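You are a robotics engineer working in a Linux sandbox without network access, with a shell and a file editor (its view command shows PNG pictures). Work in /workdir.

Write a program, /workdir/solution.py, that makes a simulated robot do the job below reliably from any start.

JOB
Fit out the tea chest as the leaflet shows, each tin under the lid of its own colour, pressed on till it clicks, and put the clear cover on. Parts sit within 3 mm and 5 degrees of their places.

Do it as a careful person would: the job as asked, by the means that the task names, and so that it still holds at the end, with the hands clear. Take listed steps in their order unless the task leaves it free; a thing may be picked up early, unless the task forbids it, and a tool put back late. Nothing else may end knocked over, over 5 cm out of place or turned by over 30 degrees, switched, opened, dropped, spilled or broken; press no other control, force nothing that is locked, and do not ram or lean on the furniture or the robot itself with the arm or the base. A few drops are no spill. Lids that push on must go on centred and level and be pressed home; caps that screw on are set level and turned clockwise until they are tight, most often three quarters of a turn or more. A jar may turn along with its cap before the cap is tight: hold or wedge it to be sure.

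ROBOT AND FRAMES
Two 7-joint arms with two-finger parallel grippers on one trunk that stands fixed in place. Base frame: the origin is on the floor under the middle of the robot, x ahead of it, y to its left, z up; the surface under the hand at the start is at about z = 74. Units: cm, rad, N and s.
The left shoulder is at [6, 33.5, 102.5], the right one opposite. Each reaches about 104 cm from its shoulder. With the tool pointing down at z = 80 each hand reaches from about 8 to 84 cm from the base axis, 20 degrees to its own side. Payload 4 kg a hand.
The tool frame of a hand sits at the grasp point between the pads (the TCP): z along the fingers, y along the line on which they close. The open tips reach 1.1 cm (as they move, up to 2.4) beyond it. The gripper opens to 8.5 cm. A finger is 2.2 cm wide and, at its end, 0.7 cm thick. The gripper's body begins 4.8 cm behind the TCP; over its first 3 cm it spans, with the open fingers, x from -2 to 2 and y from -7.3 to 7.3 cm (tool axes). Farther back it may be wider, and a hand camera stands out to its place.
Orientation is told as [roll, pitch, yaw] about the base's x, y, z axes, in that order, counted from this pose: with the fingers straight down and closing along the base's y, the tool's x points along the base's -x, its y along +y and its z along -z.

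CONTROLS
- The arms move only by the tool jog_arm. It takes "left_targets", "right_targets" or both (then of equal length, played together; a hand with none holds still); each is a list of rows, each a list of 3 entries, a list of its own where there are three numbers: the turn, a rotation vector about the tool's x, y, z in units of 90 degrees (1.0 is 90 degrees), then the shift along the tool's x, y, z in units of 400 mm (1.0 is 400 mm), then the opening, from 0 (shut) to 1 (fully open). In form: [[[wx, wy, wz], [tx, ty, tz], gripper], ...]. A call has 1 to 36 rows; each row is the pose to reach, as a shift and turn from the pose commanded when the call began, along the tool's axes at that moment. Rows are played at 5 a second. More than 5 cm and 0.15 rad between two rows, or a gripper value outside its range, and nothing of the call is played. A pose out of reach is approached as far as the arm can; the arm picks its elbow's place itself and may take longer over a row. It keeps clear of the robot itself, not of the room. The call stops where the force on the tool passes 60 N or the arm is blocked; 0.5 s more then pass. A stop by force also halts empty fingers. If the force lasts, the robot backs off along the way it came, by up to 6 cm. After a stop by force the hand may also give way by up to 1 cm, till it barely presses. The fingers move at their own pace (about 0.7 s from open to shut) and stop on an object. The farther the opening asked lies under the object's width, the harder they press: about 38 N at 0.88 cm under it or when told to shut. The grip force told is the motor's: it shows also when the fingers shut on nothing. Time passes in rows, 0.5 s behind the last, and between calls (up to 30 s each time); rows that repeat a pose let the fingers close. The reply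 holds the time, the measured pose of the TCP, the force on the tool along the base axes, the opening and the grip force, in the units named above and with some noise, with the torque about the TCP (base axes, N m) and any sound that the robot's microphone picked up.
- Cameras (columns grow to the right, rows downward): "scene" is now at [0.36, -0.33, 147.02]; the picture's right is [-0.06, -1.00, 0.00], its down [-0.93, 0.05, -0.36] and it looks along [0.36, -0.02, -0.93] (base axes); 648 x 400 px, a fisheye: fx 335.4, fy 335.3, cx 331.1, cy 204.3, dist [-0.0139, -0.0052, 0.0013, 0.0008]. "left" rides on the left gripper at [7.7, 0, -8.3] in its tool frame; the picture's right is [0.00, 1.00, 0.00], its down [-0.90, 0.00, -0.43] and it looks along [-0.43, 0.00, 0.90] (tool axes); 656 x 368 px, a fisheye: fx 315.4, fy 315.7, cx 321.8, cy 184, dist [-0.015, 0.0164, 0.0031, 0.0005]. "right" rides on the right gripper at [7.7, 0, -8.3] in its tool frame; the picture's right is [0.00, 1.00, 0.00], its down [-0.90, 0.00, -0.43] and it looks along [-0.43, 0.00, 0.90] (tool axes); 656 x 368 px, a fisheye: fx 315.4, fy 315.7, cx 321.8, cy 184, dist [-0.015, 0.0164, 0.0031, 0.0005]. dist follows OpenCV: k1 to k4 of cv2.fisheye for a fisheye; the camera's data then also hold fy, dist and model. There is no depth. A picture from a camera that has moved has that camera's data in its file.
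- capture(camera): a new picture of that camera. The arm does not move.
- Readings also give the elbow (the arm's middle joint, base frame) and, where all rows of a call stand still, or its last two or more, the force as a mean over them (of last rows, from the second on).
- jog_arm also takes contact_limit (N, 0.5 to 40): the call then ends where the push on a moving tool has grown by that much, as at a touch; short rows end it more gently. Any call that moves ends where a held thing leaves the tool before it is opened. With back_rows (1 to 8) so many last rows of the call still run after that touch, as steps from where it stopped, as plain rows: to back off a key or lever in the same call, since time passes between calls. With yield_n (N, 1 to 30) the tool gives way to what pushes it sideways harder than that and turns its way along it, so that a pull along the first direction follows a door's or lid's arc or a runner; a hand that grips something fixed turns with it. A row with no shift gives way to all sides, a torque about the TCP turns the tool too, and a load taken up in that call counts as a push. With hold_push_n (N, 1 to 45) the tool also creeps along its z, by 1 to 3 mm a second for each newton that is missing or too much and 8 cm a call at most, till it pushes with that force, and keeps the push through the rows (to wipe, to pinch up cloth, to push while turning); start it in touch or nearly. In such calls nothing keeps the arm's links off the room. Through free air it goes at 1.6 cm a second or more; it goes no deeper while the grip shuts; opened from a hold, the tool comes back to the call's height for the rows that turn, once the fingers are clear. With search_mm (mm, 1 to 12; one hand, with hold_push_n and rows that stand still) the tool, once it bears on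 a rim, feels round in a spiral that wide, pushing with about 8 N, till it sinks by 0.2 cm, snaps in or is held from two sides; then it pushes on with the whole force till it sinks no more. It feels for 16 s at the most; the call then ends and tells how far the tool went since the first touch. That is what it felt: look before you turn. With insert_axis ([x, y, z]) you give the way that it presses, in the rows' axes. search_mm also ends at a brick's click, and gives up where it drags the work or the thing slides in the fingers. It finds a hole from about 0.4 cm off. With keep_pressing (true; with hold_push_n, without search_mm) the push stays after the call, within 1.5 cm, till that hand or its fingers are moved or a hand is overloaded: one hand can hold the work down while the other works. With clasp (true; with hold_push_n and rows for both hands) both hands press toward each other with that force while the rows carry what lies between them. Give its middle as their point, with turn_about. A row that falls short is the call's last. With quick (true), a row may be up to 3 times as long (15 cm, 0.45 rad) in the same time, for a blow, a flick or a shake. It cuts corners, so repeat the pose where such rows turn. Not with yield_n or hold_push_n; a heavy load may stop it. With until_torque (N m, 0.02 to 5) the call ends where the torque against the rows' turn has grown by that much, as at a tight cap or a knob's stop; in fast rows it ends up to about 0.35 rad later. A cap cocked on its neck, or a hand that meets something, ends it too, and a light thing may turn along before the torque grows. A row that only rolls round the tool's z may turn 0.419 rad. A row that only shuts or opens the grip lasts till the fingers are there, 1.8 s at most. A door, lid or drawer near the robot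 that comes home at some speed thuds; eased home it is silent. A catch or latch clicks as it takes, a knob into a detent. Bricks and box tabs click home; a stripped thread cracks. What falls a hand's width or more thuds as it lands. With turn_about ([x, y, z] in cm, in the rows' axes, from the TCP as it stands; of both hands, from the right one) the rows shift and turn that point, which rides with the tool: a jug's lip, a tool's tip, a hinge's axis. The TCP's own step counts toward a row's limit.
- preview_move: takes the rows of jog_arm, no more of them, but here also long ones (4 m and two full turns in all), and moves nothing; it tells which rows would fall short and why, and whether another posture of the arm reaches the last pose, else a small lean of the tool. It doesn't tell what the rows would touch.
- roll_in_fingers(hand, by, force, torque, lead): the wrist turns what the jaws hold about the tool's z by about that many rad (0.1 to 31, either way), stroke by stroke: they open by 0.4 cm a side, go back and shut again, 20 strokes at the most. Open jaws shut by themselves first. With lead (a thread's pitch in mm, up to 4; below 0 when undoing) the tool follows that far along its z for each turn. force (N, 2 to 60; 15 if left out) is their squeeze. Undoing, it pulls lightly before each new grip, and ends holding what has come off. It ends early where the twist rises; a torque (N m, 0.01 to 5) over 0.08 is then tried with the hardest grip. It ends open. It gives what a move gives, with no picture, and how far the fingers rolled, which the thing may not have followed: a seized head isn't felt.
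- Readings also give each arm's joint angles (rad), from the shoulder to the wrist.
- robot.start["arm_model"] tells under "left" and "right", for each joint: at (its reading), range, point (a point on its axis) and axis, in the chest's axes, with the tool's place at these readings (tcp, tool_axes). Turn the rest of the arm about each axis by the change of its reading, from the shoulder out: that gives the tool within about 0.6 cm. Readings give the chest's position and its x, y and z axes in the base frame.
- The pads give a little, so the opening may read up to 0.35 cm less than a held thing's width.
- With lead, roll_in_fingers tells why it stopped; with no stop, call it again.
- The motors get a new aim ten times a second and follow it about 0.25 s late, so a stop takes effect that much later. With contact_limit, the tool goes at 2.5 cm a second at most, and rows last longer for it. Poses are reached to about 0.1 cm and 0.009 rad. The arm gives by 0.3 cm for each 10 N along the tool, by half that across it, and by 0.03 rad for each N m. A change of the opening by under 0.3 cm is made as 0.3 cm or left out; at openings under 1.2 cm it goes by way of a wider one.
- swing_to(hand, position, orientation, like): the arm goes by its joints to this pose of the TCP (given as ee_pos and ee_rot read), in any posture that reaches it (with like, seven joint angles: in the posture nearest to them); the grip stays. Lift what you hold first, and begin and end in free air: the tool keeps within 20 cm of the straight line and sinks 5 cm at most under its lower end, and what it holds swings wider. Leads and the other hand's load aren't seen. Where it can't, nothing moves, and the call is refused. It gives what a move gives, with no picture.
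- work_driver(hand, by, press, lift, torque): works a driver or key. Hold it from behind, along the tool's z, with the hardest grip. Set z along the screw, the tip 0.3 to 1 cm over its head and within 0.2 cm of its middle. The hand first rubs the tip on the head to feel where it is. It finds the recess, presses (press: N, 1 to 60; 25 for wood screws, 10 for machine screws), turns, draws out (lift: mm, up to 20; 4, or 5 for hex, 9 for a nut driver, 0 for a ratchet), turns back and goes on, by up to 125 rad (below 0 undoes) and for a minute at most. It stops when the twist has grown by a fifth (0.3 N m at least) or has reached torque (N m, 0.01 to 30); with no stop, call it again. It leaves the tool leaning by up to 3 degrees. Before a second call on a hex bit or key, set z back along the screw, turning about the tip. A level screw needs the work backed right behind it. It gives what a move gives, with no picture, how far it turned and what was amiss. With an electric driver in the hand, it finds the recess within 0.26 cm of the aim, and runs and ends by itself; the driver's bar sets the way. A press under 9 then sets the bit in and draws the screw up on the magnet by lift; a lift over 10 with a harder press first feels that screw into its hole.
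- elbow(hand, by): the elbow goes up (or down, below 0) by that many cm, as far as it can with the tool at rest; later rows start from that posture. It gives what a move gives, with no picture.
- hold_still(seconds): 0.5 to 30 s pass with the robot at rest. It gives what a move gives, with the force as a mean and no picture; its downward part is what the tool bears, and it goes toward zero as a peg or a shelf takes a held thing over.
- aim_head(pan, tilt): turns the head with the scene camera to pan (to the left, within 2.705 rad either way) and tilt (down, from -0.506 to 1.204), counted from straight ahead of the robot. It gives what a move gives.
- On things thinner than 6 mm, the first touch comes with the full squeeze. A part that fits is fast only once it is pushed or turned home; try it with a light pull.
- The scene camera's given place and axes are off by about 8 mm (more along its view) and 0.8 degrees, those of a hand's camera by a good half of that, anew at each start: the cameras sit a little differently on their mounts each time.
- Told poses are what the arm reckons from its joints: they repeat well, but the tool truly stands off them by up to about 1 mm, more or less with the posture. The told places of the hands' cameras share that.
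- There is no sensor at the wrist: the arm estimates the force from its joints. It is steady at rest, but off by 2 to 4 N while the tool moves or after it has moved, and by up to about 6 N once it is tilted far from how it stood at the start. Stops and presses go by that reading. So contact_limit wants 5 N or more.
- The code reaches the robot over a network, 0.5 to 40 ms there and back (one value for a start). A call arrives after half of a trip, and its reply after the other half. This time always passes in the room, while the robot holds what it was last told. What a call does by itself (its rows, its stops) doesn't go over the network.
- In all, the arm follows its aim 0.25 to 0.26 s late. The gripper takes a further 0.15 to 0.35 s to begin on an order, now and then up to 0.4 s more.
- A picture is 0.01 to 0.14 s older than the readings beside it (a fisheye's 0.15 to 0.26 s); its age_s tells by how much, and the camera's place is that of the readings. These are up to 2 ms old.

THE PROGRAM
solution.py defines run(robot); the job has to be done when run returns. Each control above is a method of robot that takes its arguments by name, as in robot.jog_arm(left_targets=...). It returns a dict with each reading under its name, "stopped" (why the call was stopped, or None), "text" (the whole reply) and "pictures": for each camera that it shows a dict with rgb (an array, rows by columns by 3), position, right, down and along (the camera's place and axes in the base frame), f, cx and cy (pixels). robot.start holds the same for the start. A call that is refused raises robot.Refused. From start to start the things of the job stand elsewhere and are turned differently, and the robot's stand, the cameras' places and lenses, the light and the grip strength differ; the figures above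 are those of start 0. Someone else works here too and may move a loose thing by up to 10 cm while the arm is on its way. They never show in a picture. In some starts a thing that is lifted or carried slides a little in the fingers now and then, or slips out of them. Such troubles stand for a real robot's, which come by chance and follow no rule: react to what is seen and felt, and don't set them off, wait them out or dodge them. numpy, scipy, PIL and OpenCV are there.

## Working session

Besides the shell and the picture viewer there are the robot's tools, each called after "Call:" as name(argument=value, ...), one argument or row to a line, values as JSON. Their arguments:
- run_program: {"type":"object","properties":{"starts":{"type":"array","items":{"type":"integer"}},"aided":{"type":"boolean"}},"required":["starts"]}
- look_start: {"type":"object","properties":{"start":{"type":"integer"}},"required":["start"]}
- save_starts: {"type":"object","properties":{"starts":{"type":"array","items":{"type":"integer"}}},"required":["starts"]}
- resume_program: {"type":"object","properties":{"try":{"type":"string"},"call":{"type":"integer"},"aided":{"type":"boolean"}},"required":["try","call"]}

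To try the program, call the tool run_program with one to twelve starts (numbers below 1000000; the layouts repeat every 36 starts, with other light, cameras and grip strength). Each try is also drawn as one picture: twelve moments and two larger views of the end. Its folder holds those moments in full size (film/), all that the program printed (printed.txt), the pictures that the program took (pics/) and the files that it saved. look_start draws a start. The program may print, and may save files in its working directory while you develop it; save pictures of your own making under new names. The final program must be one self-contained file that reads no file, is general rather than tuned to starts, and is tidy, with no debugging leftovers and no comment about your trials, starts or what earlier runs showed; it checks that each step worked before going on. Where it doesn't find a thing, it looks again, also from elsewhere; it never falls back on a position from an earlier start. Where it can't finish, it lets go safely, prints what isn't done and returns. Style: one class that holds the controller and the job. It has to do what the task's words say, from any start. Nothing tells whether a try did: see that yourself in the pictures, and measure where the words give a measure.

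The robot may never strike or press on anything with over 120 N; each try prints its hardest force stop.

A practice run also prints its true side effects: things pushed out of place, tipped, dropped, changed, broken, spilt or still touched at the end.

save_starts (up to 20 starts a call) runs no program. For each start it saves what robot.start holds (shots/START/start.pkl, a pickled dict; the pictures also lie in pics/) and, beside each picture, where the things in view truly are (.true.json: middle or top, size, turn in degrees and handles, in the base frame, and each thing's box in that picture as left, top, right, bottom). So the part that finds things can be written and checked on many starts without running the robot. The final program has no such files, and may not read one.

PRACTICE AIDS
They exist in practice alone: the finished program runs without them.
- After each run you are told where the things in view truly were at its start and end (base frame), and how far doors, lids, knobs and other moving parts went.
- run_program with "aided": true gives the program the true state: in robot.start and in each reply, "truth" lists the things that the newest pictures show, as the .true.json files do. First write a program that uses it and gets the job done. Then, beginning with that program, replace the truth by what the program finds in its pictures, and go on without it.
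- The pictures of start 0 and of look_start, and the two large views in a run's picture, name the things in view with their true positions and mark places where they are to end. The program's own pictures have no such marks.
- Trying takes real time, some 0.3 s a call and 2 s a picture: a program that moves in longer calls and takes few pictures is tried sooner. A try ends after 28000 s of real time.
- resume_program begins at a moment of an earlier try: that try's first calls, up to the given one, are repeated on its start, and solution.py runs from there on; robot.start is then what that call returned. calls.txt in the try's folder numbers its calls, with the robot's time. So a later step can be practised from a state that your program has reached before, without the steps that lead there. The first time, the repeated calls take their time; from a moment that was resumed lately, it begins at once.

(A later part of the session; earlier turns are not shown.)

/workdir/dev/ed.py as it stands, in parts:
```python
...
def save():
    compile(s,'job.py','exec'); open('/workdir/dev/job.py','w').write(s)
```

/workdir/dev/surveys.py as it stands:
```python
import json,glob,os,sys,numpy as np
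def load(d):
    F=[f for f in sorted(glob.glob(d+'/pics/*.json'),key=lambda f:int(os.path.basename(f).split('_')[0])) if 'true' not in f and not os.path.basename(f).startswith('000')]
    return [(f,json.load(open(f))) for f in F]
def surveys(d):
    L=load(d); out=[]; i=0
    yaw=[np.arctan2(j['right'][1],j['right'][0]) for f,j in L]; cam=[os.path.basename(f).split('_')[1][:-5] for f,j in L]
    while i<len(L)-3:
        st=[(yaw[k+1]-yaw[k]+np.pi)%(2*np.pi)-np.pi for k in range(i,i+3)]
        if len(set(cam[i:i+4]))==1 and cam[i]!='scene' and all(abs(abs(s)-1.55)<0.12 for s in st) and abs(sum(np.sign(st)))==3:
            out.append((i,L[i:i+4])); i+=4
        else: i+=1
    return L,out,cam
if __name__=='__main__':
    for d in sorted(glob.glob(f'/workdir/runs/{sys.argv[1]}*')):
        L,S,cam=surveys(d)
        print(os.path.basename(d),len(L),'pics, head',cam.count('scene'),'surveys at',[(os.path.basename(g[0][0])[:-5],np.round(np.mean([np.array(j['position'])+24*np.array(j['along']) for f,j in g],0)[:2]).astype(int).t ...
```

Call:
run_program(
  starts=[1032,1033,1034,1035,1036,1037,1038,1039,1040,1041,1042,1043],
  aided=false,
)

```text
start 1032: the program ran to its end; ended at 656 s after 363 calls; force stops 0; side effects: none; picture: runs/057_start1032/film.png
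truly, at the start (base frame, cm): tea chest middle [61.6, 9.8, 76.1], turned -80.0 degrees; short divider middle [71.0, 39.2, 77.5], turned -96.0 degrees; short divider middle [74.0, 38.9, 77.5], turned -96.0 degrees; short divider middle [76.9, 38.6, 77.5], turned -96.0 degrees; long divider middle [79.9, 38.3, 77.5], turned -96.0 degrees; red tea tin middle [60.5, 33.5, 76.6], turned -143.0 degrees; green tea tin middle [44.8, 15.7, 76.6], turned 153.0 degrees; yellow tea tin middle [60.8, 46.4, 76.6], turned 92.0 degrees; blue tea tin middle [49.2, 34.1, 76.6], turned -90.0 degrees; white tea tin middle [42.1, 44.9, 76.6], turned -26.0 degrees; purple tea tin middle [39.8, 25.7, 76.6], turned -141.0 degrees; tea scoop middle [76.9, 6.8, 75.1], turned -170.0 degrees; clear chest cover middle [86.3, -27.5, 77.0], turned -100.0 degrees; red tin lid middle [37.0, -24.0, 74.6], turned 120.0 degrees; green tin lid middle [65.4, -32.1, 74.6], turned 101.0 degrees; yellow tin lid middle [70.7, -19.0, 74.6], turned 170.0 degrees
truly, at the end (base frame, cm): tea chest middle [61.6, 9.8, 76.1], turned -80.0 degrees; short divider middle [60.6, 15.2, 76.4], turned -170.0 degrees; short divider middle [61.8, 8.8, 76.4], turned -170.0 degrees; short divider middle [62.9, 2.4, 76.4], turned -170.0 degrees; long divider middle [61.3, 11.5, 76.4], turned -79.0 degrees; red tea tin middle [63.1, 19.1, 77.3], turned -160.0 degrees; green tea tin middle [64.5, 12.7, 77.3], turned 150.0 degrees; yellow tea tin middle [65.7, 6.2, 77.3], turned 56.0 degrees; blue tea tin middle [56.8, 18.0, 77.3], turned -103.0 degrees; white tea tin middle [58.0, 11.5, 77.3], turned -70.0 degrees; purple tea tin middle [59.3, 5.1, 77.3], turned -153.0 degrees; tea scoop middle [63.4, -0.4, 75.8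], turned -79.0 degrees; clear chest cover middle [61.6, 9.8, 79.8], turned -79.0 degrees; red tin lid middle [63.1, 19.1, 79.6], turned 167.0 degrees; green tin lid middle [64.5, 12.7, 79.6], turned 135.0 degrees; yellow tin lid middle [65.7, 6.2, 79.6], turned -171.0 degrees
The tea chest is fitted out.

start 1033: the program ran to its end; ended at 665 s after 367 calls; force stops 0; side effects: none; picture: runs/057_start1033/film.png
truly, at the start (base frame, cm): tea chest middle [57.0, 0.0, 76.1], turned -94.0 degrees; short divider middle [65.8, 34.8, 77.5], turned -92.0 degrees; short divider middle [68.8, 34.7, 77.5], turned -92.0 degrees; short divider middle [71.8, 34.6, 77.5], turned -92.0 degrees; long divider middle [74.8, 34.5, 77.5], turned -92.0 degrees; red tea tin middle [55.6, 36.8, 76.6], turned 25.0 degrees; green tea tin middle [65.2, 49.0, 76.6], turned 145.0 degrees; yellow tea tin middle [36.0, 30.6, 76.6], turned -106.0 degrees; blue tea tin middle [43.1, 20.6, 76.6], turned -168.0 degrees; white tea tin middle [72.3, 0.3, 76.6], turned 173.0 degrees; purple tea tin middle [37.3, 2.6, 76.6], turned 169.0 degrees; tea scoop middle [50.5, 25.2, 75.1], turned -169.0 degrees; clear chest cover middle [75.0, -40.5, 77.0], turned 2.0 degrees; red tin lid middle [36.4, -29.8, 74.6], turned -139.0 degrees; green tin lid middle [53.4, -42.9, 74.6], turned 156.0 degrees; yellow tin lid middle [40.9, -39.9, 74.6], turned 113.0 degrees
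truly, at the end (base frame, cm): tea chest middle [57.0, 0.1, 76.1], turned -94.0 degrees; short divider middle [57.4, 5.6, 76.4], turned 176.0 degrees; short divider middle [57.0, -0.8, 76.4], turned 176.0 degrees; short divider middle [56.6, -7.3, 76.4], turned 176.0 degrees; long divider middle [57.2, 1.9, 76.4], turned -94.0 degrees; red tea tin middle [60.9, 8.6, 77.3], turned -9.0 degrees; green tea tin middle [60.5, 2.3, 77.3], turned 102.0 degrees; yellow tea tin middle [60.0, -4.2, 77.3], turned -136.0 degrees; blue tea tin middle [54.4, 9.0, 77.3], turned 177.0 degrees; white tea tin middle [54.0, 2.7, 77.3], turned -169.0 degrees; purple tea tin middle [53.6, -4.0, 77.3], turned -178.0 degrees; tea scoop middle [56.4, -10.2, 75.8], turned -93.0 degrees; clear chest cover middle [57.1, 0.0, 79.8], turned 87.0 degrees; red tin lid middle [60.9, 8.6, 79.6], turned -97.0 degrees; green tin lid middle [60.5, 2.3, 79.6], turned -162.0 degrees; yellow tin lid middle [60.0, -4.2, 79.6], turned 148.0 degrees
The tea chest is fitted out.

start 1034: the program ran to its end; ended at 743 s after 402 calls; force stops 0; side effects: none; picture: runs/057_start1034/film.png
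truly, at the start (base frame, cm): tea chest middle [37.2, -4.7, 76.1], turned 75.0 degrees; short divider middle [62.1, 24.6, 77.5], turned -108.0 degrees; short divider middle [65.0, 23.7, 77.5], turned -108.0 degrees; short divider middle [67.8, 22.8, 77.5], turned -108.0 degrees; long divider middle [70.7, 21.8, 77.5], turned -108.0 degrees; red tea tin middle [70.2, -0.3, 76.6], turned -26.0 degrees; green tea tin middle [67.2, 36.7, 76.6], turned -1.0 degrees; yellow tea tin middle [60.5, -3.8, 76.6], turned -154.0 degrees; blue tea tin middle [59.3, 38.9, 76.6], turned 145.0 degrees; white tea tin middle [61.0, 6.7, 76.6], turned -36.0 degrees; purple tea tin middle [47.5, 33.3, 76.6], turned 54.0 degrees; tea scoop middle [64.2, -19.3, 75.1], turned 23.0 degrees; clear chest cover middle [81.1, -37.2, 77.0], turned -179.0 degrees; red tin lid middle [46.5, -56.3, 74.6], turned -97.0 degrees; green tin lid middle [71.6, -52.9, 74.6], turned -51.0 degrees; yellow tin lid middle [38.6, -29.7, 74.6], turned 143.0 degrees
truly, at the end (base frame, cm): tea chest middle [37.2, -4.7, 76.1], turned 75.0 degrees; short divider middle [35.7, -10.1, 76.4], turned 165.0 degrees; short divider middle [37.5, -3.8, 76.4], turned 165.0 degrees; short divider middle [39.2, 2.4, 76.4], turned 165.0 degrees; long divider middle [36.7, -6.6, 76.4], turned 74.0 degrees; red tea tin middle [31.8, -12.3, 77.3], turned -4.0 degrees; green tea tin middle [33.4, -6.2, 77.3], turned -50.0 degrees; yellow tea tin middle [35.2, 0.2, 77.3], turned -172.0 degrees; blue tea tin middle [38.0, -14.1, 77.3], turned 86.0 degrees; white tea tin middle [39.8, -7.8, 77.3], turned -69.0 degrees; purple tea tin middle [41.5, -1.5, 77.3], turned 1.0 degrees; tea scoop middle [39.9, 5.1, 75.8], turned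 75.0 degrees; clear chest cover middle [37.1, -4.6, 79.8], turned -105.0 degrees; red tin lid middle [31.8, -12.3, 79.6], turned -31.0 degrees; green tin lid middle [33.4, -6.2, 79.6], turned 19.0 degrees; yellow tin lid middle [35.2, 0.2, 79.6], turned -176.0 degrees
The tea chest is fitted out.

start 1035: the program ran to its end; ended at 716 s after 399 calls; force stops 0; side effects: none; picture: runs/057_start1035/film.png
truly, at the start (base frame, cm): tea chest middle [46.6, 4.3, 76.1], turned 7.0 degrees; short divider middle [63.6, 31.6, 77.5], turned -91.0 degrees; short divider middle [66.6, 31.5, 77.5], turned -91.0 degrees; short divider middle [69.6, 31.5, 77.5], turned -91.0 degrees; long divider middle [72.6, 31.4, 77.5], turned -91.0 degrees; red tea tin middle [43.5, 18.7, 76.6], turned -78.0 degrees; green tea tin middle [53.6, 41.1, 76.6], turned 112.0 degrees; yellow tea tin middle [66.8, 17.5, 76.6], turned 141.0 degrees; blue tea tin middle [40.6, 38.2, 76.6], turned -75.0 degrees; white tea tin middle [85.8, 35.5, 76.6], turned 129.0 degrees; purple tea tin middle [56.4, 21.0, 76.6], turned -103.0 degrees; tea scoop middle [69.5, 0.9, 75.1], turned 97.0 degrees; clear chest cover middle [79.3, -35.9, 77.0], turned 29.0 degrees; red tin lid middle [29.6, -31.6, 74.6], turned -20.0 degrees; green tin lid middle [54.0, -36.2, 74.6], turned -6.0 degrees; yellow tin lid middle [32.6, -17.2, 74.6], turned 93.0 degrees
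truly, at the end (base frame, cm): tea chest middle [46.6, 4.3, 76.1], turned 7.0 degrees; short divider middle [41.0, 3.6, 76.4], turned 97.0 degrees; short divider middle [47.5, 4.5, 76.4], turned -82.0 degrees; short divider middle [53.9, 5.4, 76.4], turned -83.0 degrees; long divider middle [44.7, 4.1, 76.4], turned 8.0 degrees; green tea tin middle [43.9, 7.2, 77.3], turned 65.0 degrees; yellow tea tin middle [50.4, 8.1, 77.3], turned 118.0 degrees; blue tea tin middle [38.3, 0.1, 77.3], turned -123.0 degrees; white tea tin middle [44.7, 0.8, 77.3], turned 33.0 degrees; purple tea tin middle [51.1, 1.8, 77.3], turned -122.0 degrees; tea scoop middle [56.6, 5.7, 75.8], turned 8.0 degrees; clear chest cover middle [46.6, 4.4, 79.8], turned 7.0 degrees; red tin lid middle [37.4, 6.4, 79.6], turned 11.0 degrees; green tin lid middle [43.9, 7.2, 79.6], turned 36.0 degrees; yellow tin lid middle [50.4, 8.1, 79.6], turned 101.0 degrees; blue tin lid middle [38.3, 0.1, 79.6], turned -166.0 degrees
The tea chest is fitted out.

start 1036: the program ran to its end; ended at 694 s after 389 calls; force stops 0; side effects: none; picture: runs/057_start1036/film.png
truly, at the start (base frame, cm): tea chest middle [58.6, 2.8, 76.1], turned -89.0 degrees; short divider middle [65.3, 33.1, 77.5], turned -85.0 degrees; short divider middle [68.2, 33.4, 77.5], turned -85.0 degrees; short divider middle [71.2, 33.6, 77.5], turned -85.0 degrees; long divider middle [74.2, 33.9, 77.5], turned -85.0 degrees; red tea tin middle [82.0, 37.6, 76.6], turned 12.0 degrees; green tea tin middle [39.1, 15.0, 76.6], turned -7.0 degrees; yellow tea tin middle [72.7, 10.1, 76.6], turned -139.0 degrees; blue tea tin middle [43.8, 44.3, 76.6], turned -48.0 degrees; white tea tin middle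 [44.9, -1.9, 76.6], turned -169.0 degrees; purple tea tin middle [38.1, 27.3, 76.6], turned 149.0 degrees; tea scoop middle [50.6, 28.3, 75.1], turned -139.0 degrees; clear chest cover middle [73.2, -37.8, 77.0], turned 90.0 degrees; red tin lid middle [49.9, -30.7, 74.6], turned -71.0 degrees; green tin lid middle [42.0, -45.1, 74.6], turned 144.0 degrees; yellow tin lid middle [36.8, -4.7, 74.6], turned 9.0 degrees
truly, at the end (base frame, cm): tea chest middle [58.6, 2.8, 76.1], turned -89.0 degrees; short divider middle [58.5, 8.4, 76.4], turned -179.0 degrees; short divider middle [58.6, 1.9, 76.4], turned -179.0 degrees; short divider middle [58.7, -4.6, 76.4], turned -179.0 degrees; long divider middle [58.6, 4.7, 76.4], turned -89.0 degrees; red tea tin middle [61.9, 11.7, 77.3], turned -20.0 degrees; green tea tin middle [61.9, 5.1, 77.3], turned 1.0 degrees; yellow tea tin middle [61.9, -1.4, 77.3], turned -133.0 degrees; blue tea tin middle [55.2, 11.6, 77.3], turned -94.0 degrees; white tea tin middle [55.3, 5.1, 77.3], turned -179.0 degrees; purple tea tin middle [55.4, -1.5, 77.3], turned 127.0 degrees; tea scoop middle [58.7, -7.5, 75.8], turned -89.0 degrees; clear chest cover middle [58.6, 2.8, 79.8], turned 91.0 degrees; red tin lid middle [61.9, 11.7, 79.6], turned -37.0 degrees; green tin lid middle [61.9, 5.1, 79.6], turned -160.0 degrees; yellow tin lid middle [61.9, -1.4, 79.6], turned -1.0 degrees
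The tea chest is fitted out.

start 1037: the program ran to its end; ended at 696 s after 386 calls; force stops 0; side effects: none; picture: runs/057_start1037/film.png
truly, at the start (base frame, cm): tea chest middle [57.3, 0.7, 76.1], turned -89.0 degrees; short divider middle [66.0, 32.0, 77.5], turned -90.0 degrees; short divider middle [69.0, 32.0, 77.5], turned -90.0 degrees; short divider middle [72.0, 32.0, 77.5], turned -90.0 degrees; long divider middle [75.0, 32.0, 77.5], turned -90.0 degrees; red tea tin middle [70.0, 14.4, 76.6], turned -92.0 degrees; green tea tin middle [44.1, 8.4, 76.6], turned -22.0 degrees; yellow tea tin middle [54.8, 47.9, 76.6], turned -150.0 degrees; blue tea tin middle [56.0, 34.5, 76.6], turned 33.0 degrees; white tea tin middle [45.2, 38.8, 76.6], turned 81.0 degrees; purple tea tin middle [73.3, 49.8, 76.6], turned -83.0 degrees; tea scoop middle [71.3, -1.3, 75.1], turned 9.0 degrees; clear chest cover middle [77.0, -34.2, 77.0], turned -100.0 degrees; red tin lid middle [48.5, -23.2, 74.6], turned 91.0 degrees; green tin lid middle [51.9, -46.7, 74.6], turned 89.0 degrees; yellow tin lid middle [49.5, -37.3, 74.6], turned 116.0 degrees
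truly, at the end (base frame, cm): tea chest middle [57.3, 0.8, 76.1], turned -89.0 degrees; short divider middle [57.3, 6.3, 76.4], turned -179.0 degrees; short divider middle [57.3, -0.2, 76.4], turned -179.0 degrees; short divider middle [57.4, -6.7, 76.4], turned -179.0 degrees; long divider middle [57.3, 2.6, 76.4], turned -89.0 degrees; red tea tin middle [60.6, 9.6, 77.3], turned -102.0 degrees; green tea tin middle [60.6, 3.2, 77.3], turned -17.0 degrees; yellow tea tin middle [60.7, -3.4, 77.3], turned 156.0 degrees; blue tea tin middle [54.1, 9.6, 77.3], turned -2.0 degrees; white tea tin middle [54.1, 3.0, 77.3], turned 38.0 degrees; purple tea tin middle [54.2, -3.4, 77.3], turned -133.0 degrees; tea scoop middle [57.4, -9.3, 75.8], turned -89.0 degrees; clear chest cover middle [57.4, 0.7, 79.8], turned -89.0 degrees; red tin lid middle [60.6, 9.6, 79.6], turned 114.0 degrees; green tin lid middle [60.6, 3.2, 79.6], turned 133.0 degrees; yellow tin lid middle [60.7, -3.4, 79.6], turned 154.0 degrees
The tea chest is fitted out.

start 1038: the program ran to its end; ended at 669 s after 371 calls; force stops 0; side effects: none; picture: runs/057_start1038/film.png
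truly, at the start (base frame, cm): tea chest middle [62.4, -3.5, 76.1], turned -88.0 degrees; short divider middle [71.4, 30.6, 77.5], turned -86.0 degrees; short divider middle [74.4, 30.8, 77.5], turned -86.0 degrees; short divider middle [77.4, 30.9, 77.5], turned -86.0 degrees; long divider middle [80.4, 31.1, 77.5], turned -86.0 degrees; red tea tin middle [33.8, 29.0, 76.6], turned 173.0 degrees; green tea tin middle [70.8, 42.3, 76.6], turned -95.0 degrees; yellow tea tin middle [57.6, 20.2, 76.6], turned 36.0 degrees; blue tea tin middle [45.1, 42.8, 76.6], turned 57.0 degrees; white tea tin middle [46.7, 8.6, 76.6], turned -22.0 degrees; purple tea tin middle [63.9, 30.8, 76.6], turned 43.0 degrees; tea scoop middle [75.4, 15.2, 75.1], turned -167.0 degrees; clear chest cover middle [86.2, -43.1, 77.0], turned -157.0 degrees; red tin lid middle [38.5, -43.9, 74.6], turned -94.0 degrees; green tin lid middle [62.3, -41.7, 74.6], turned -57.0 degrees; yellow tin lid middle [58.6, -27.3, 74.6], turned -124.0 degrees
truly, at the end (base frame, cm): tea chest middle [62.4, -3.5, 76.1], turned -88.0 degrees; short divider middle [62.1, 2.0, 76.4], turned -178.0 degrees; short divider middle [62.4, -4.5, 76.4], turned -178.0 degrees; short divider middle [62.6, -11.0, 76.4], turned 2.0 degrees; long divider middle [62.3, -1.8, 76.4], turned -88.0 degrees; red tea tin middle [65.4, 5.6, 77.3], turned 165.0 degrees; green tea tin middle [65.6, -0.9, 77.3], turned -132.0 degrees; yellow tea tin middle [65.9, -7.5, 77.3], turned 21.0 degrees; blue tea tin middle [58.9, 5.2, 77.3], turned 17.0 degrees; white tea tin middle [59.1, -1.3, 77.3], turned -26.0 degrees; purple tea tin middle [59.5, -7.8, 77.3], turned 18.0 degrees; tea scoop middle [62.9, -13.7, 75.8], turned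 -88.0 degrees; clear chest cover middle [62.5, -3.5, 79.8], turned -88.0 degrees; red tin lid middle [65.4, 5.6, 79.7], turned -35.0 degrees; green tin lid middle [65.6, -0.9, 79.6], turned -13.0 degrees; yellow tin lid middle [65.9, -7.5, 79.6], turned -100.0 degrees
The tea chest is fitted out.

start 1039: the program ran to its end; ended at 672 s after 375 calls; force stops 0; side effects: none; picture: runs/057_start1039/film.png
truly, at the start (base frame, cm): tea chest middle [53.2, -5.8, 76.1], turned -92.0 degrees; short divider middle [68.4, 22.9, 77.5], turned -72.0 degrees; short divider middle [71.2, 23.8, 77.5], turned -72.0 degrees; short divider middle [74.1, 24.8, 77.5], turned -72.0 degrees; long divider middle [76.9, 25.7, 77.5], turned -72.0 degrees; red tea tin middle [68.3, 4.5, 76.6], turned -101.0 degrees; green tea tin middle [38.7, -1.4, 76.6], turned 85.0 degrees; yellow tea tin middle [41.1, 28.0, 76.6], turned -64.0 degrees; blue tea tin middle [52.5, 35.5, 76.6], turned 91.0 degrees; white tea tin middle [47.4, 15.7, 76.6], turned -101.0 degrees; purple tea tin middle [57.6, 20.8, 76.6], turned 86.0 degrees; tea scoop middle [65.8, -7.2, 75.1], turned 1.0 degrees; clear chest cover middle [81.3, -45.4, 77.0], turned 14.0 degrees; red tin lid middle [57.4, -56.4, 74.6], turned 33.0 degrees; green tin lid middle [61.0, -47.6, 74.6], turned -15.0 degrees; yellow tin lid middle [68.1, -20.9, 74.6], turned -81.0 degrees
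truly, at the end (base frame, cm): tea chest middle [53.2, -5.8, 76.1], turned -92.0 degrees; short divider middle [53.4, -0.3, 76.4], turned 178.0 degrees; short divider middle [53.1, -6.8, 76.4], turned 178.0 degrees; short divider middle [52.8, -13.3, 76.4], turned 178.0 degrees; long divider middle [53.1, -4.0, 76.4], turned -93.0 degrees; red tea tin middle [56.8, 3.0, 77.3], turned -100.0 degrees; green tea tin middle [56.6, -3.6, 77.3], turned 92.0 degrees; yellow tea tin middle [56.3, -10.1, 77.3], turned -103.0 degrees; blue tea tin middle [50.4, 3.1, 77.3], turned 56.0 degrees; white tea tin middle [50.0, -3.3, 77.3], turned -113.0 degrees; purple tea tin middle [49.9, -9.8, 77.3], turned 60.0 degrees; tea scoop middle [52.8, -15.8, 75.8], turned -92.0 degrees; clear chest cover middle [53.2, -5.7, 79.8], turned 87.0 degrees; red tin lid middle [56.8, 3.0, 79.6], turned 94.0 degrees; green tin lid middle [56.6, -3.6, 79.6], turned 27.0 degrees; yellow tin lid middle [56.3, -10.1, 79.6], turned -68.0 degrees
The tea chest is fitted out.

start 1040: the program ran to its end; ended at 646 s after 360 calls; force stops 0; side effects: none; picture: runs/057_start1040/film.png
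truly, at the start (base frame, cm): tea chest middle [62.1, 4.7, 76.1], turned -91.0 degrees; short divider middle [66.0, 37.4, 77.5], turned -77.0 degrees; short divider middle [69.0, 38.1, 77.5], turned -77.0 degrees; short divider middle [71.9, 38.7, 77.5], turned -77.0 degrees; long divider middle [74.8, 39.4, 77.5], turned -77.0 degrees; red tea tin middle [56.3, 23.5, 76.6], turned 70.0 degrees; green tea tin middle [77.8, 17.3, 76.6], turned 79.0 degrees; yellow tea tin middle [34.0, 25.4, 76.6], turned -33.0 degrees; blue tea tin middle [42.1, 36.2, 76.6], turned 129.0 degrees; white tea tin middle [43.7, 11.8, 76.6], turned 19.0 degrees; purple tea tin middle [57.4, 34.6, 76.6], turned -84.0 degrees; tea scoop middle [76.8, -4.3, 75.1], turned -40.0 degrees; clear chest cover middle [86.0, -29.7, 77.0], turned 43.0 degrees; red tin lid middle [35.3, -16.8, 74.6], turned 110.0 degrees; green tin lid middle [49.2, -29.7, 74.6], turned -96.0 degrees; yellow tin lid middle [46.4, -10.2, 74.6], turned 88.0 degrees
truly, at the end (base frame, cm): tea chest middle [62.1, 4.7, 76.1], turned -91.0 degrees; short divider middle [62.3, 10.3, 76.4], turned 179.0 degrees; short divider middle [62.1, 3.8, 76.4], turned 179.0 degrees; short divider middle [62.0, -2.7, 76.4], turned 179.0 degrees; long divider middle [62.2, 6.6, 76.4], turned -91.0 degrees; red tea tin middle [65.7, 13.4, 77.3], turned 54.0 degrees; green tea tin middle [65.6, 7.0, 77.3], turned 64.0 degrees; yellow tea tin middle [65.3, 0.4, 77.3], turned -46.0 degrees; blue tea tin middle [59.2, 13.6, 77.3], turned 99.0 degrees; white tea tin middle [59.1, 7.2, 77.3], turned 17.0 degrees; purple tea tin middle [58.9, 0.6, 77.3], turned -109.0 degrees; tea scoop middle [61.9, -5.4, 75.8], turned -91.0 degrees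; clear chest cover middle [62.1, 4.7, 79.8], turned 89.0 degrees; red tin lid middle [65.7, 13.4, 79.6], turned 143.0 degrees; green tin lid middle [65.6, 7.0, 79.6], turned -61.0 degrees; yellow tin lid middle [65.3, 0.4, 79.6], turned 90.0 degrees
The tea chest is fitted out.

start 1041: the program ran to its end; ended at 661 s after 373 calls; force stops 0; side effects: none; picture: runs/057_start1041/film.png
truly, at the start (base frame, cm): tea chest middle [55.7, 2.2, 76.1], turned -91.0 degrees; short divider middle [63.3, 32.5, 77.5], turned -84.0 degrees; short divider middle [66.3, 32.8, 77.5], turned -84.0 degrees; short divider middle [69.3, 33.1, 77.5], turned -84.0 degrees; long divider middle [72.3, 33.4, 77.5], turned -84.0 degrees; red tea tin middle [54.2, 29.6, 76.6], turned 3.0 degrees; green tea tin middle [57.7, 21.2, 76.6], turned -74.0 degrees; yellow tea tin middle [51.0, 37.5, 76.6], turned 145.0 degrees; blue tea tin middle [40.5, 46.4, 76.6], turned 61.0 degrees; white tea tin middle [43.3, 25.1, 76.6], turned -71.0 degrees; purple tea tin middle [40.2, 14.9, 76.6], turned -123.0 degrees; tea scoop middle [72.4, 2.8, 75.1], turned 2.0 degrees; clear chest cover middle [76.1, -33.1, 77.0], turned 101.0 degrees; red tin lid middle [50.7, -37.3, 74.6], turned -174.0 degrees; green tin lid middle [60.3, -38.2, 74.6], turned -159.0 degrees; yellow tin lid middle [38.5, -15.5, 74.6], turned -121.0 degrees
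truly, at the end (base frame, cm): tea chest middle [55.7, 2.2, 76.1], turned -91.0 degrees; short divider middle [55.8, 7.8, 76.4], turned 179.0 degrees; short divider middle [55.7, 1.3, 76.4], turned 179.0 degrees; short divider middle [55.6, -5.2, 76.4], turned 179.0 degrees; long divider middle [55.8, 4.1, 76.4], turned -91.0 degrees; red tea tin middle [59.2, 11.0, 77.3], turned -18.0 degrees; green tea tin middle [59.1, 4.5, 77.3], turned -86.0 degrees; yellow tea tin middle [59.0, -2.0, 77.3], turned 97.0 degrees; blue tea tin middle [52.6, 11.2, 77.3], turned 8.0 degrees; white tea tin middle [52.6, 4.7, 77.3], turned -81.0 degrees; purple tea tin middle [52.4, -1.9, 77.3], turned -122.0 degrees; tea scoop middle [55.6, -8.0, 75.8], turned -91.0 degrees; clear chest cover middle [55.8, 2.1, 79.8], turned 89.0 degrees; red tin lid middle [59.3, 11.0, 79.7], turned -136.0 degrees; green tin lid middle [59.1, 4.5, 79.6], turned -126.0 degrees; yellow tin lid middle [59.0, -2.0, 79.6], turned -125.0 degrees
The tea chest is fitted out.

start 1042: the program ran to its end; ended at 760 s after 411 calls; force stops 0; side effects: none; picture: runs/057_start1042/film.png
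truly, at the start (base frame, cm): tea chest middle [49.1, 1.6, 76.1], turned -29.0 degrees; short divider middle [71.1, 27.5, 77.5], turned -54.0 degrees; short divider middle [73.6, 29.3, 77.5], turned -54.0 degrees; short divider middle [76.0, 31.0, 77.5], turned -54.0 degrees; long divider middle [78.4, 32.8, 77.5], turned -54.0 degrees; red tea tin middle [46.2, 35.1, 76.6], turned 98.0 degrees; green tea tin middle [47.0, 26.7, 76.6], turned -14.0 degrees; yellow tea tin middle [95.7, 23.5, 76.6], turned -82.0 degrees; blue tea tin middle [55.3, 44.7, 76.6], turned 18.0 degrees; white tea tin middle [59.2, 24.6, 76.6], turned 104.0 degrees; purple tea tin middle [71.5, 16.6, 76.6], turned -100.0 degrees; tea scoop middle [73.0, -5.0, 75.1], turned 112.0 degrees; clear chest cover middle [84.8, -37.2, 77.0], turned -173.0 degrees; red tin lid middle [57.6, -40.7, 74.6], turned 88.0 degrees; green tin lid middle [44.7, -46.9, 74.6], turned -58.0 degrees; yellow tin lid middle [52.3, -21.0, 74.6], turned -81.0 degrees
truly, at the end (base frame, cm): tea chest middle [49.1, 1.6, 76.1], turned -29.0 degrees; short divider middle [44.3, 4.3, 76.4], turned -119.0 degrees; short divider middle [49.9, 1.1, 76.4], turned -119.0 degrees; short divider middle [55.6, -2.1, 76.4], turned -119.0 degrees; long divider middle [47.5, 2.5, 76.4], turned -29.0 degrees; red tea tin middle [43.0, 8.8, 77.3], turned 60.0 degrees; green tea tin middle [48.8, 5.6, 77.3], turned -43.0 degrees; yellow tea tin middle [54.3, 2.3, 77.3], turned 174.0 degrees; blue tea tin middle [39.8, 3.1, 77.3], turned -37.0 degrees; white tea tin middle [45.5, -0.1, 77.3], turned 78.0 degrees; purple tea tin middle [51.1, -3.2, 77.3], turned -127.0 degrees; tea scoop middle [57.9, -3.4, 75.8], turned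 -29.0 degrees; clear chest cover middle [49.1, 1.6, 79.8], turned 150.0 degrees; red tin lid middle [43.0, 8.8, 79.6], turned 140.0 degrees; green tin lid middle [48.8, 5.6, 79.6], turned 10.0 degrees; yellow tin lid middle [54.3, 2.3, 79.6], turned -62.0 degrees
The tea chest is fitted out.

start 1043: the program ran to its end; ended at 751 s after 403 calls; force stops 0; side effects: none; picture: runs/057_start1043/film.png
truly, at the start (base frame, cm): tea chest middle [63.3, -7.6, 76.1], turned -91.0 degrees; short divider middle [70.5, 25.3, 77.5], turned -92.0 degrees; short divider middle [73.5, 25.2, 77.5], turned -92.0 degrees; short divider middle [76.5, 25.1, 77.5], turned -92.0 degrees; long divider middle [79.5, 24.9, 77.5], turned -92.0 degrees; red tea tin middle [61.7, 20.7, 76.6], turned 55.0 degrees; green tea tin middle [44.4, 5.1, 76.6], turned 58.0 degrees; yellow tea tin middle [94.5, 29.0, 76.6], turned 150.0 degrees; blue tea tin middle [50.7, 23.6, 76.6], turned 124.0 degrees; white tea tin middle [49.0, 39.1, 76.6], turned -9.0 degrees; purple tea tin middle [57.4, 46.6, 76.6], turned -150.0 degrees; tea scoop middle [76.8, 2.4, 75.1], turned 161.0 degrees; clear chest cover middle [77.9, -37.4, 77.0], turned -91.0 degrees; red tin lid middle [55.6, -44.6, 74.6], turned 83.0 degrees; green tin lid middle [64.5, -39.6, 74.6], turned -148.0 degrees; yellow tin lid middle [39.4, -37.9, 74.6], turned -72.0 degrees
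truly, at the end (base frame, cm): tea chest middle [63.3, -7.6, 76.1], turned -91.0 degrees; short divider middle [63.4, -2.1, 76.4], turned 179.0 degrees; short divider middle [63.2, -8.6, 76.4], turned 179.0 degrees; short divider middle [63.0, -15.1, 76.4], turned 179.0 degrees; long divider middle [63.3, -5.9, 76.4], turned -92.0 degrees; red tea tin middle [66.8, 1.2, 77.3], turned 51.0 degrees; green tea tin middle [66.7, -5.3, 77.3], turned 35.0 degrees; yellow tea tin middle [66.5, -11.9, 77.3], turned 72.0 degrees; blue tea tin middle [60.3, 1.3, 77.3], turned 107.0 degrees; white tea tin middle [60.2, -5.3, 77.3], turned -56.0 degrees; purple tea tin middle [60.0, -11.7, 77.3], turned 162.0 degrees; tea scoop middle [63.1, -17.9, 75.8], turned -93.0 degrees; clear chest cover middle [63.4, -7.6, 79.8], turned -92.0 degrees; red tin lid middle [66.8, 1.2, 79.6], turned 127.0 degrees; green tin lid middle [66.7, -5.3, 79.6], turned -125.0 degrees; yellow tin lid middle [66.5, -11.9, 79.6], turned -45.0 degrees
The tea chest is fitted out.
```

```bash
cd /workdir && cat dev/end052.py | head -80 && ls runs | tail -15 && cmp solution.py dev/job.py && echo same
```

```text
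import numpy as np
# chest x y yaw | 3 shorts, long, red green yellow blue white purple, scoop, cover (x y) | yaw of shorts, long, scoop, cover
D={
1020:"56.2 3.8 -85|55.6 9.4 56.3 2.9 56.9 -3.6 56.0 5.7 58.6 12.9 59.3 6.4 59.9 0.0 52.3 12.2 52.9 5.8 53.5 -0.6 57.1 -6.4 56.2 3.8|-175 -175 -175 -84 -84 95",
1021:"51.0 2.3 174|56.6 1.7 50.1 2.4 43.7 3.1 52.9 2.1 59.4 -1.9 53.0 -1.2 46.4 -0.5 60.2 4.6 53.8 5.2 47.2 6.0 40.9 3.4 50.9 2.3|-96 -96 -96 174 174 -7",
1022:"44.7 -1.8 -180|50.2 -1.8 43.7 -1.8 37.2 -1.8 46.4 -1.8 53.5 -5.1 47.0 -4.9 40.5 -5.0 53.6 1.5 47.1 1.5 40.5 1.4 34.5 -1.7 44.6 -1.8|-90 -90 -90 -180 -180 -180",
1023:"57.2 0.5 -90|57.2 6.0 57.2 -0.5 57.2 -7.0 57.3 2.3 60.7 9.4 60.6 2.8 60.6 -3.6 54.0 9.4 54.0 2.8 54.1 -3.7 57.2 -9.7 57.3 0.4|180 180 180 -90 -90 90",
1024:"59.1 1.9 -92|59.2 7.5 59.0 1.0 58.9 -5.5 59.2 3.7 62.7 10.7 62.6 4.2 62.3 -2.3 56.2 10.8 56.1 4.4 55.7 -2.1 58.8 -8.3 59.2 1.9|178 178 -2 -92 -92 -92",
1025:"57.3 -7.8 -87|57.0 -2.3 57.4 -8.8 57.7 -15.3 57.3 -6.1 60.1 1.2 60.5 -5.3 60.8 -11.8 53.7 0.9 54.0 -5.7 54.3 -12.1 57.8 -18.0 57.3 -7.9|-177 -177 -177 -87 -87 -87",
1026:"57.5 2.0 -90|57.5 7.6 57.6 1.1 57.6 -5.4 57.6 3.9 60.8 10.9 60.9 4.3 60.8 -2.2 54.4 10.8 54.2 4.2 54.4 -2.2 57.4 -8.2 57.6 2.0|-180 -180 180 -90 -90 -90",
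1027:"58.2 13.8 -88|58.0 19.4 58.2 12.9 58.3 6.4 58.1 15.7 61.3 22.8 61.5 16.2 61.5 9.8 54.8 22.6 54.9 16.0 55.2 9.5 58.4 3.7 58.2 13.8|-178 -179 -179 -89 -88 -88",
1028:"50.5 8.9 -3|45.0 9.2 51.4 8.8 57.9 8.6 48.7 9.0 41.8 12.6 48.4 12.3 54.9 12.0 41.6 6.1 48.1 5.8 54.5 5.6 60.6 8.5 50.5 8.9|-93 -93 -93 -3 -3 -3",
1029:"43.0 12.8 77|41.7 7.3 43.2 13.7 44.7 20.0 42.6 10.9 37.8 5.0 39.4 11.3 41.0 17.6 44.2 3.5 45.6 9.7 47.3 16.1 45.5 22.7 43.1 12.9|167 167 167 77 77 -103",
1030:"57.5 7.0 -90|57.5 12.5 57.5 6.0 57.5 -0.5 57.6 8.8 60.8 15.8 60.8 9.4 60.7 2.8 54.3 15.9 54.2 9.4 54.3 2.8 57.6 -3.2 57.5 7.0|180 180 180 -90 -90 -90",
1031:"57.5 2.0 -90|57.5 7.7 57.5 1.2 57.5 -5.3 57.6 4.0 60.8 10.9 60.7 4.3 60.9 -2.2 54.3 10.9 54.3 4.4 54.3 -2.2 57.5 -8.1 57.5 2.1|180 -180 180 -90 -90 90"}
N="s1 s2 s3 long red green yellow blue white purple scoop cover".split()
P=np.array([-5.6,0.9,7.4,-1.85,-8.85+3.25j,-2.35+3.25j,4.15+3.25j,-8.85-3.25j,-2.35-3.25j,4.15-3.25j,10.15,0])
for k,s in D.items():
    c,p,y=[np.array(x.split(),float) for x in s.split('|')]
    z=(p[::2]+1j*p[1::2]-c[0]-1j*c[1])*np.exp(-1j*np.radians(c[2])); e=abs(z-P)
    dy=(y-c[2]-[90,90,90,0,0,0]+90)%180-90
    o=np.argsort(-e)[:2]
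    print(k,[f"{N[i]} {e[i]*10:.1f}mm" for i in o],'max turn',abs(dy).max(),'scoop turn',(y[4]-c[2]+180)%360-180)
056_start2026
056_start2031
056_start2036
057_start1032
057_start1033
057_start1034
057_start1035
057_start1036
057_start1037
057_start1038
057_start1039
057_start1040
057_start1041
057_start1042
057_start1043
same
```

```bash
cd /workdir && python3 dev/surveys.py 057
```

```text
057_start1032 88 pics, head 1 surveys at [('383_left', [62, 10])] 
057_start1033 88 pics, head 1 surveys at [('386_left', [57, 0])] 
057_start1034 101 pics, head 1 surveys at [('235_left', [49, 20]), ('426_right', [37, -5])] 
057_start1035 93 pics, head 1 surveys at [('420_left', [47, 4])] 
057_start1036 92 pics, head 1 surveys at [('411_left', [58, 3])] 
057_start1037 95 pics, head 1 surveys at [('406_right', [57, 1])] 
057_start1038 89 pics, head 1 surveys at [('390_left', [63, -3])] 
057_start1039 90 pics, head 1 surveys at [('397_right', [53, -6])] 
057_start1040 88 pics, head 1 surveys at [('381_right', [62, 5])] 
057_start1041 90 pics, head 1 surveys at [('395_right', [56, 2])] 
057_start1042 94 pics, head 1 surveys at [('433_left', [49, 2])] 
057_start1043 96 pics, head 1 surveys at [('427_right', [63, -8])] 
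```

```bash
cd /workdir && python3 - <<'EOF'
s=open('dev/end040.py').read(); head,tail=s.split('D={')[0],'N="s1'+s.split('N="s1')[1]
D='''D={
1032:"61.6 9.8 -80|60.6 15.2 61.8 8.8 62.9 2.4 61.3 11.5 63.1 19.1 64.5 12.7 65.7 6.2 56.8 18.0 58.0 11.5 59.3 5.1 63.4 -0.4 61.6 9.8|-170 -170 -170 -79 -79 -79",
1033:"57.0 0.1 -94|57.4 5.6 57.0 -0.8 56.6 -7.3 57.2 1.9 60.9 8.6 60.5 2.3 60.0 -4.2 54.4 9.0 54.0 2.7 53.6 -4.0 56.4 -10.2 57.1 0.0|176 176 176 -94 -93 87",
1034:"37.2 -4.7 75|35.7 -10.1 37.5 -3.8 39.2 2.4 36.7 -6.6 31.8 -12.3 33.4 -6.2 35.2 0.2 38.0 -14.1 39.8 -7.8 41.5 -1.5 39.9 5.1 37.1 -4.6|165 165 165 74 75 -105",
1035:"46.6 4.3 7|41.0 3.6 47.5 4.5 53.9 5.4 44.7 4.1 37.4 6.4 43.9 7.2 50.4 8.1 38.3 0.1 44.7 0.8 51.1 1.8 56.6 5.7 46.6 4.4|97 -82 -83 8 8 7",
1036:"58.6 2.8 -89|58.5 8.4 58.6 1.9 58.7 -4.6 58.6 4.7 61.9 11.7 61.9 5.1 61.9 -1.4 55.2 11.6 55.3 5.1 55.4 -1.5 58.7 -7.5 58.6 2.8|-179 -179 -179 -89 -89 91",
1037:"57.3 0.8 -89|57.3 6.3 57.3 -0.2 57.4 -6.7 57.3 2.6 60.6 9.6 60.6 3.2 60.7 -3.4 54.1 9.6 54.1 3.0 54.2 -3.4 57.4 -9.3 57.4 0.7|-179 -179 -179 -89 -89 -89",
1038:"62.4 -3.5 -88|62.1 2.0 62.4 -4.5 62.6 -11.0 62.3 -1.8 65.4 5.6 65.6 -0.9 65.9 -7.5 58.9 5.2 59.1 -1.3 59.5 -7.8 62.9 -13.7 62.5 -3.5|-178 -178 2 -88 -88 -88",
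1039:"53.2 -5.8 -92|53.4 -0.3 53.1 -6.8 52.8 -13.3 53.1 -4.0 56.8 3.0 56.6 -3.6 56.3 -10.1 50.4 3.1 50.0 -3.3 49.9 -9.8 52.8 -15.8 53.2 -5.7|178 178 178 -93 -92 87",
1040:"62.1 4.7 -91|62.3 10.3 62.1 3.8 62.0 -2.7 62.2 6.6 65.7 13.4 65.6 7.0 65.3 0.4 59.2 13.6 59.1 7.2 58.9 0.6 61.9 -5.4 62.1 4.7|179 179 179 -91 -91 89",
1041:"55.7 2.2 -91|55.8 7.8 55.7 1.3 55.6 -5.2 55.8 4.1 59.3 11.0 59.1 4.5 59.0 -2.0 52.6 11.2 52.6 4.7 52.4 -1.9 55.6 -8.0 55.8 2.1|179 179 179 -91 -91 89",
1042:"49.1 1.6 -29|44.3 4.3 49.9 1.1 55.6 -2.1 47.5 2.5 43.0 8.8 48.8 5.6 54.3 2.3 39.8 3.1 45.5 -0.1 51.1 -3.2 57.9 -3.4 49.1 1.6|-119 -119 -119 -29 -29 150",
1043:"63.3 -7.6 -91|63.4 -2.1 63.2 -8.6 63.0 -15.1 63.3 -5.9 66.8 1.2 66.7 -5.3 66.5 -11.9 60.3 1.3 60.2 -5.3 60.0 -11.7 63.1 -17.9 63.4 -7.6|179 179 179 -92 -93 -92"}
'''
open('dev/end057.py','w').write(head+D+tail)
EOF
python3 dev/end057.py; for d in runs/057_start*; do echo "== $d"; cat $d/printed.txt | head -12; done; ls runs/057_start1034 runs/057_start1034/film; ls runs/057_start1034/pics | grep png | tr '\n' ' '
```

```text
1032 ['scoop 2.1mm', 'yellow 1.9mm'] max turn 1.0 scoop turn 1.0
1033 ['purple 2.3mm', 'scoop 2.1mm'] max turn 1.0 scoop turn 1.0
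1034 ['cover 1.4mm', 'long 1.2mm'] max turn 1.0 scoop turn 0.0
1035 ['purple 2.2mm', 's3 2.0mm'] max turn 1.0 scoop turn 1.0
1036 ['red 2.1mm', 'scoop 1.7mm'] max turn 0.0 scoop turn 0.0
1037 ['red 2.3mm', 'blue 2.0mm'] max turn 0.0 scoop turn 0.0
1038 ['purple 2.1mm', 'scoop 1.6mm'] max turn 0.0 scoop turn 0.0
1039 ['s3 1.8mm', 'long 1.7mm'] max turn 1.0 scoop turn 0.0
1040 ['white 2.3mm', 'red 2.2mm'] max turn 0.0 scoop turn 0.0
1041 ['red 2.0mm', 'white 1.4mm'] max turn 0.0 scoop turn 0.0
1042 ['green 1.8mm', 'yellow 1.3mm'] max turn 1.0 scoop turn 0.0
1043 ['s3 2.0mm', 'scoop 1.5mm'] max turn 2.0 scoop turn -2.0
== runs/057_start1032
The tea chest is fitted out.
== runs/057_start1033
The tea chest is fitted out.
== runs/057_start1034
The tea chest is fitted out.
== runs/057_start1035
The tea chest is fitted out.
== runs/057_start1036
The tea chest is fitted out.
== runs/057_start1037
The tea chest is fitted out.
== runs/057_start1038
The tea chest is fitted out.
== runs/057_start1039
The tea chest is fitted out.
== runs/057_start1040
The tea chest is fitted out.
== runs/057_start1041
The tea chest is fitted out.
== runs/057_start1042
The tea chest is fitted out.
== runs/057_start1043
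The tea chest is fitted out.
runs/057_start1034:
calls.txt
film
film.png
pics
printed.txt
solution.py

runs/057_start1034/film:
00_0s.png
01_22s.png
02_64s.png
03_93s.png
04_124s.png
05_187s.png
06_237s.png
07_327s.png
08_405s.png
09_502s.png
10_692s.png
11_743s.png
000_left.png 000_right.png 000_scene.png 009_scene.png 013_right.png 016_right.png 018_right.png 021_right.png 027_left.png 029_left.png 032_left.png 034_left.png 037_left.png 039_left.png 047_left.png 054_left.png 057_left.png 059_left.png 067_left.png 074_left.png 077_left.png 079_left.png 081_left.png 084_left.png 091_left.png 098_left.png 100_left.png 103_left.png 111_left.png 118_left.png 120_left.png 124_right.png 131_right.png 138_right.png 140_right.png 143_left.png 150_left.png 157_left.png 159_left.png 161_left.png 168_left.png 175_left.png 177_left.png 179_left.png 186_left.png 192_left.png 195_left.png 197_left.png 203_left.png 210_left.png 212_left.png 214_left.png 222_left.png 224_left.png 226_left.png 235_left.png 237_left.png 239_left.png 242_left.png 244_left.png 251_left.png 257_left.png 259_left.png 263_right.png 269_right.png 280_right.png 282_right.png 284_right.png 291_right.png 301_right.png 303_right.png 305_right.png 312_right.png 322_right.png 324_right.png 327_right.png 333_right.png 343_right.png 346_right.png 348_right.png 354_right.png 356_right.png 358_right.png 360_right.png 367_right.png 373_right.png 383_right.png 386_right.png 388_right.png 394_right.png 405_right.png 407_right.png 409_right.png 415_right.png 421_right.png 423_right.png 426_right.png 428_right.png 430_right.png 432_right.png 434_right.png 440_right.png 447_right.png 449_right.png 
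```

```bash
cd /workdir && python3 - <<'EOF'
import glob,os
from PIL import Image, ImageDraw
ims=[]
for d in sorted(glob.glob('runs/057_start*')):
    p=sorted(glob.glob(d+'/pics/*.png'))[-1]
    im=Image.open(p).convert('RGB')
    ImageDraw.Draw(im).text((5,5),d[-4:]+' '+os.path.basename(p),fill=(255,0,0))
    ims.append(im)
w,h=656,400
S=Image.new('RGB',(w*3,h*4))
for i,im in enumerate(ims): S.paste(im,((i%3)*w,(i//3)*h))
S.save('/tmp/end057.png'); print(S.size)
EOF
```

```text
(1968, 1600)
```

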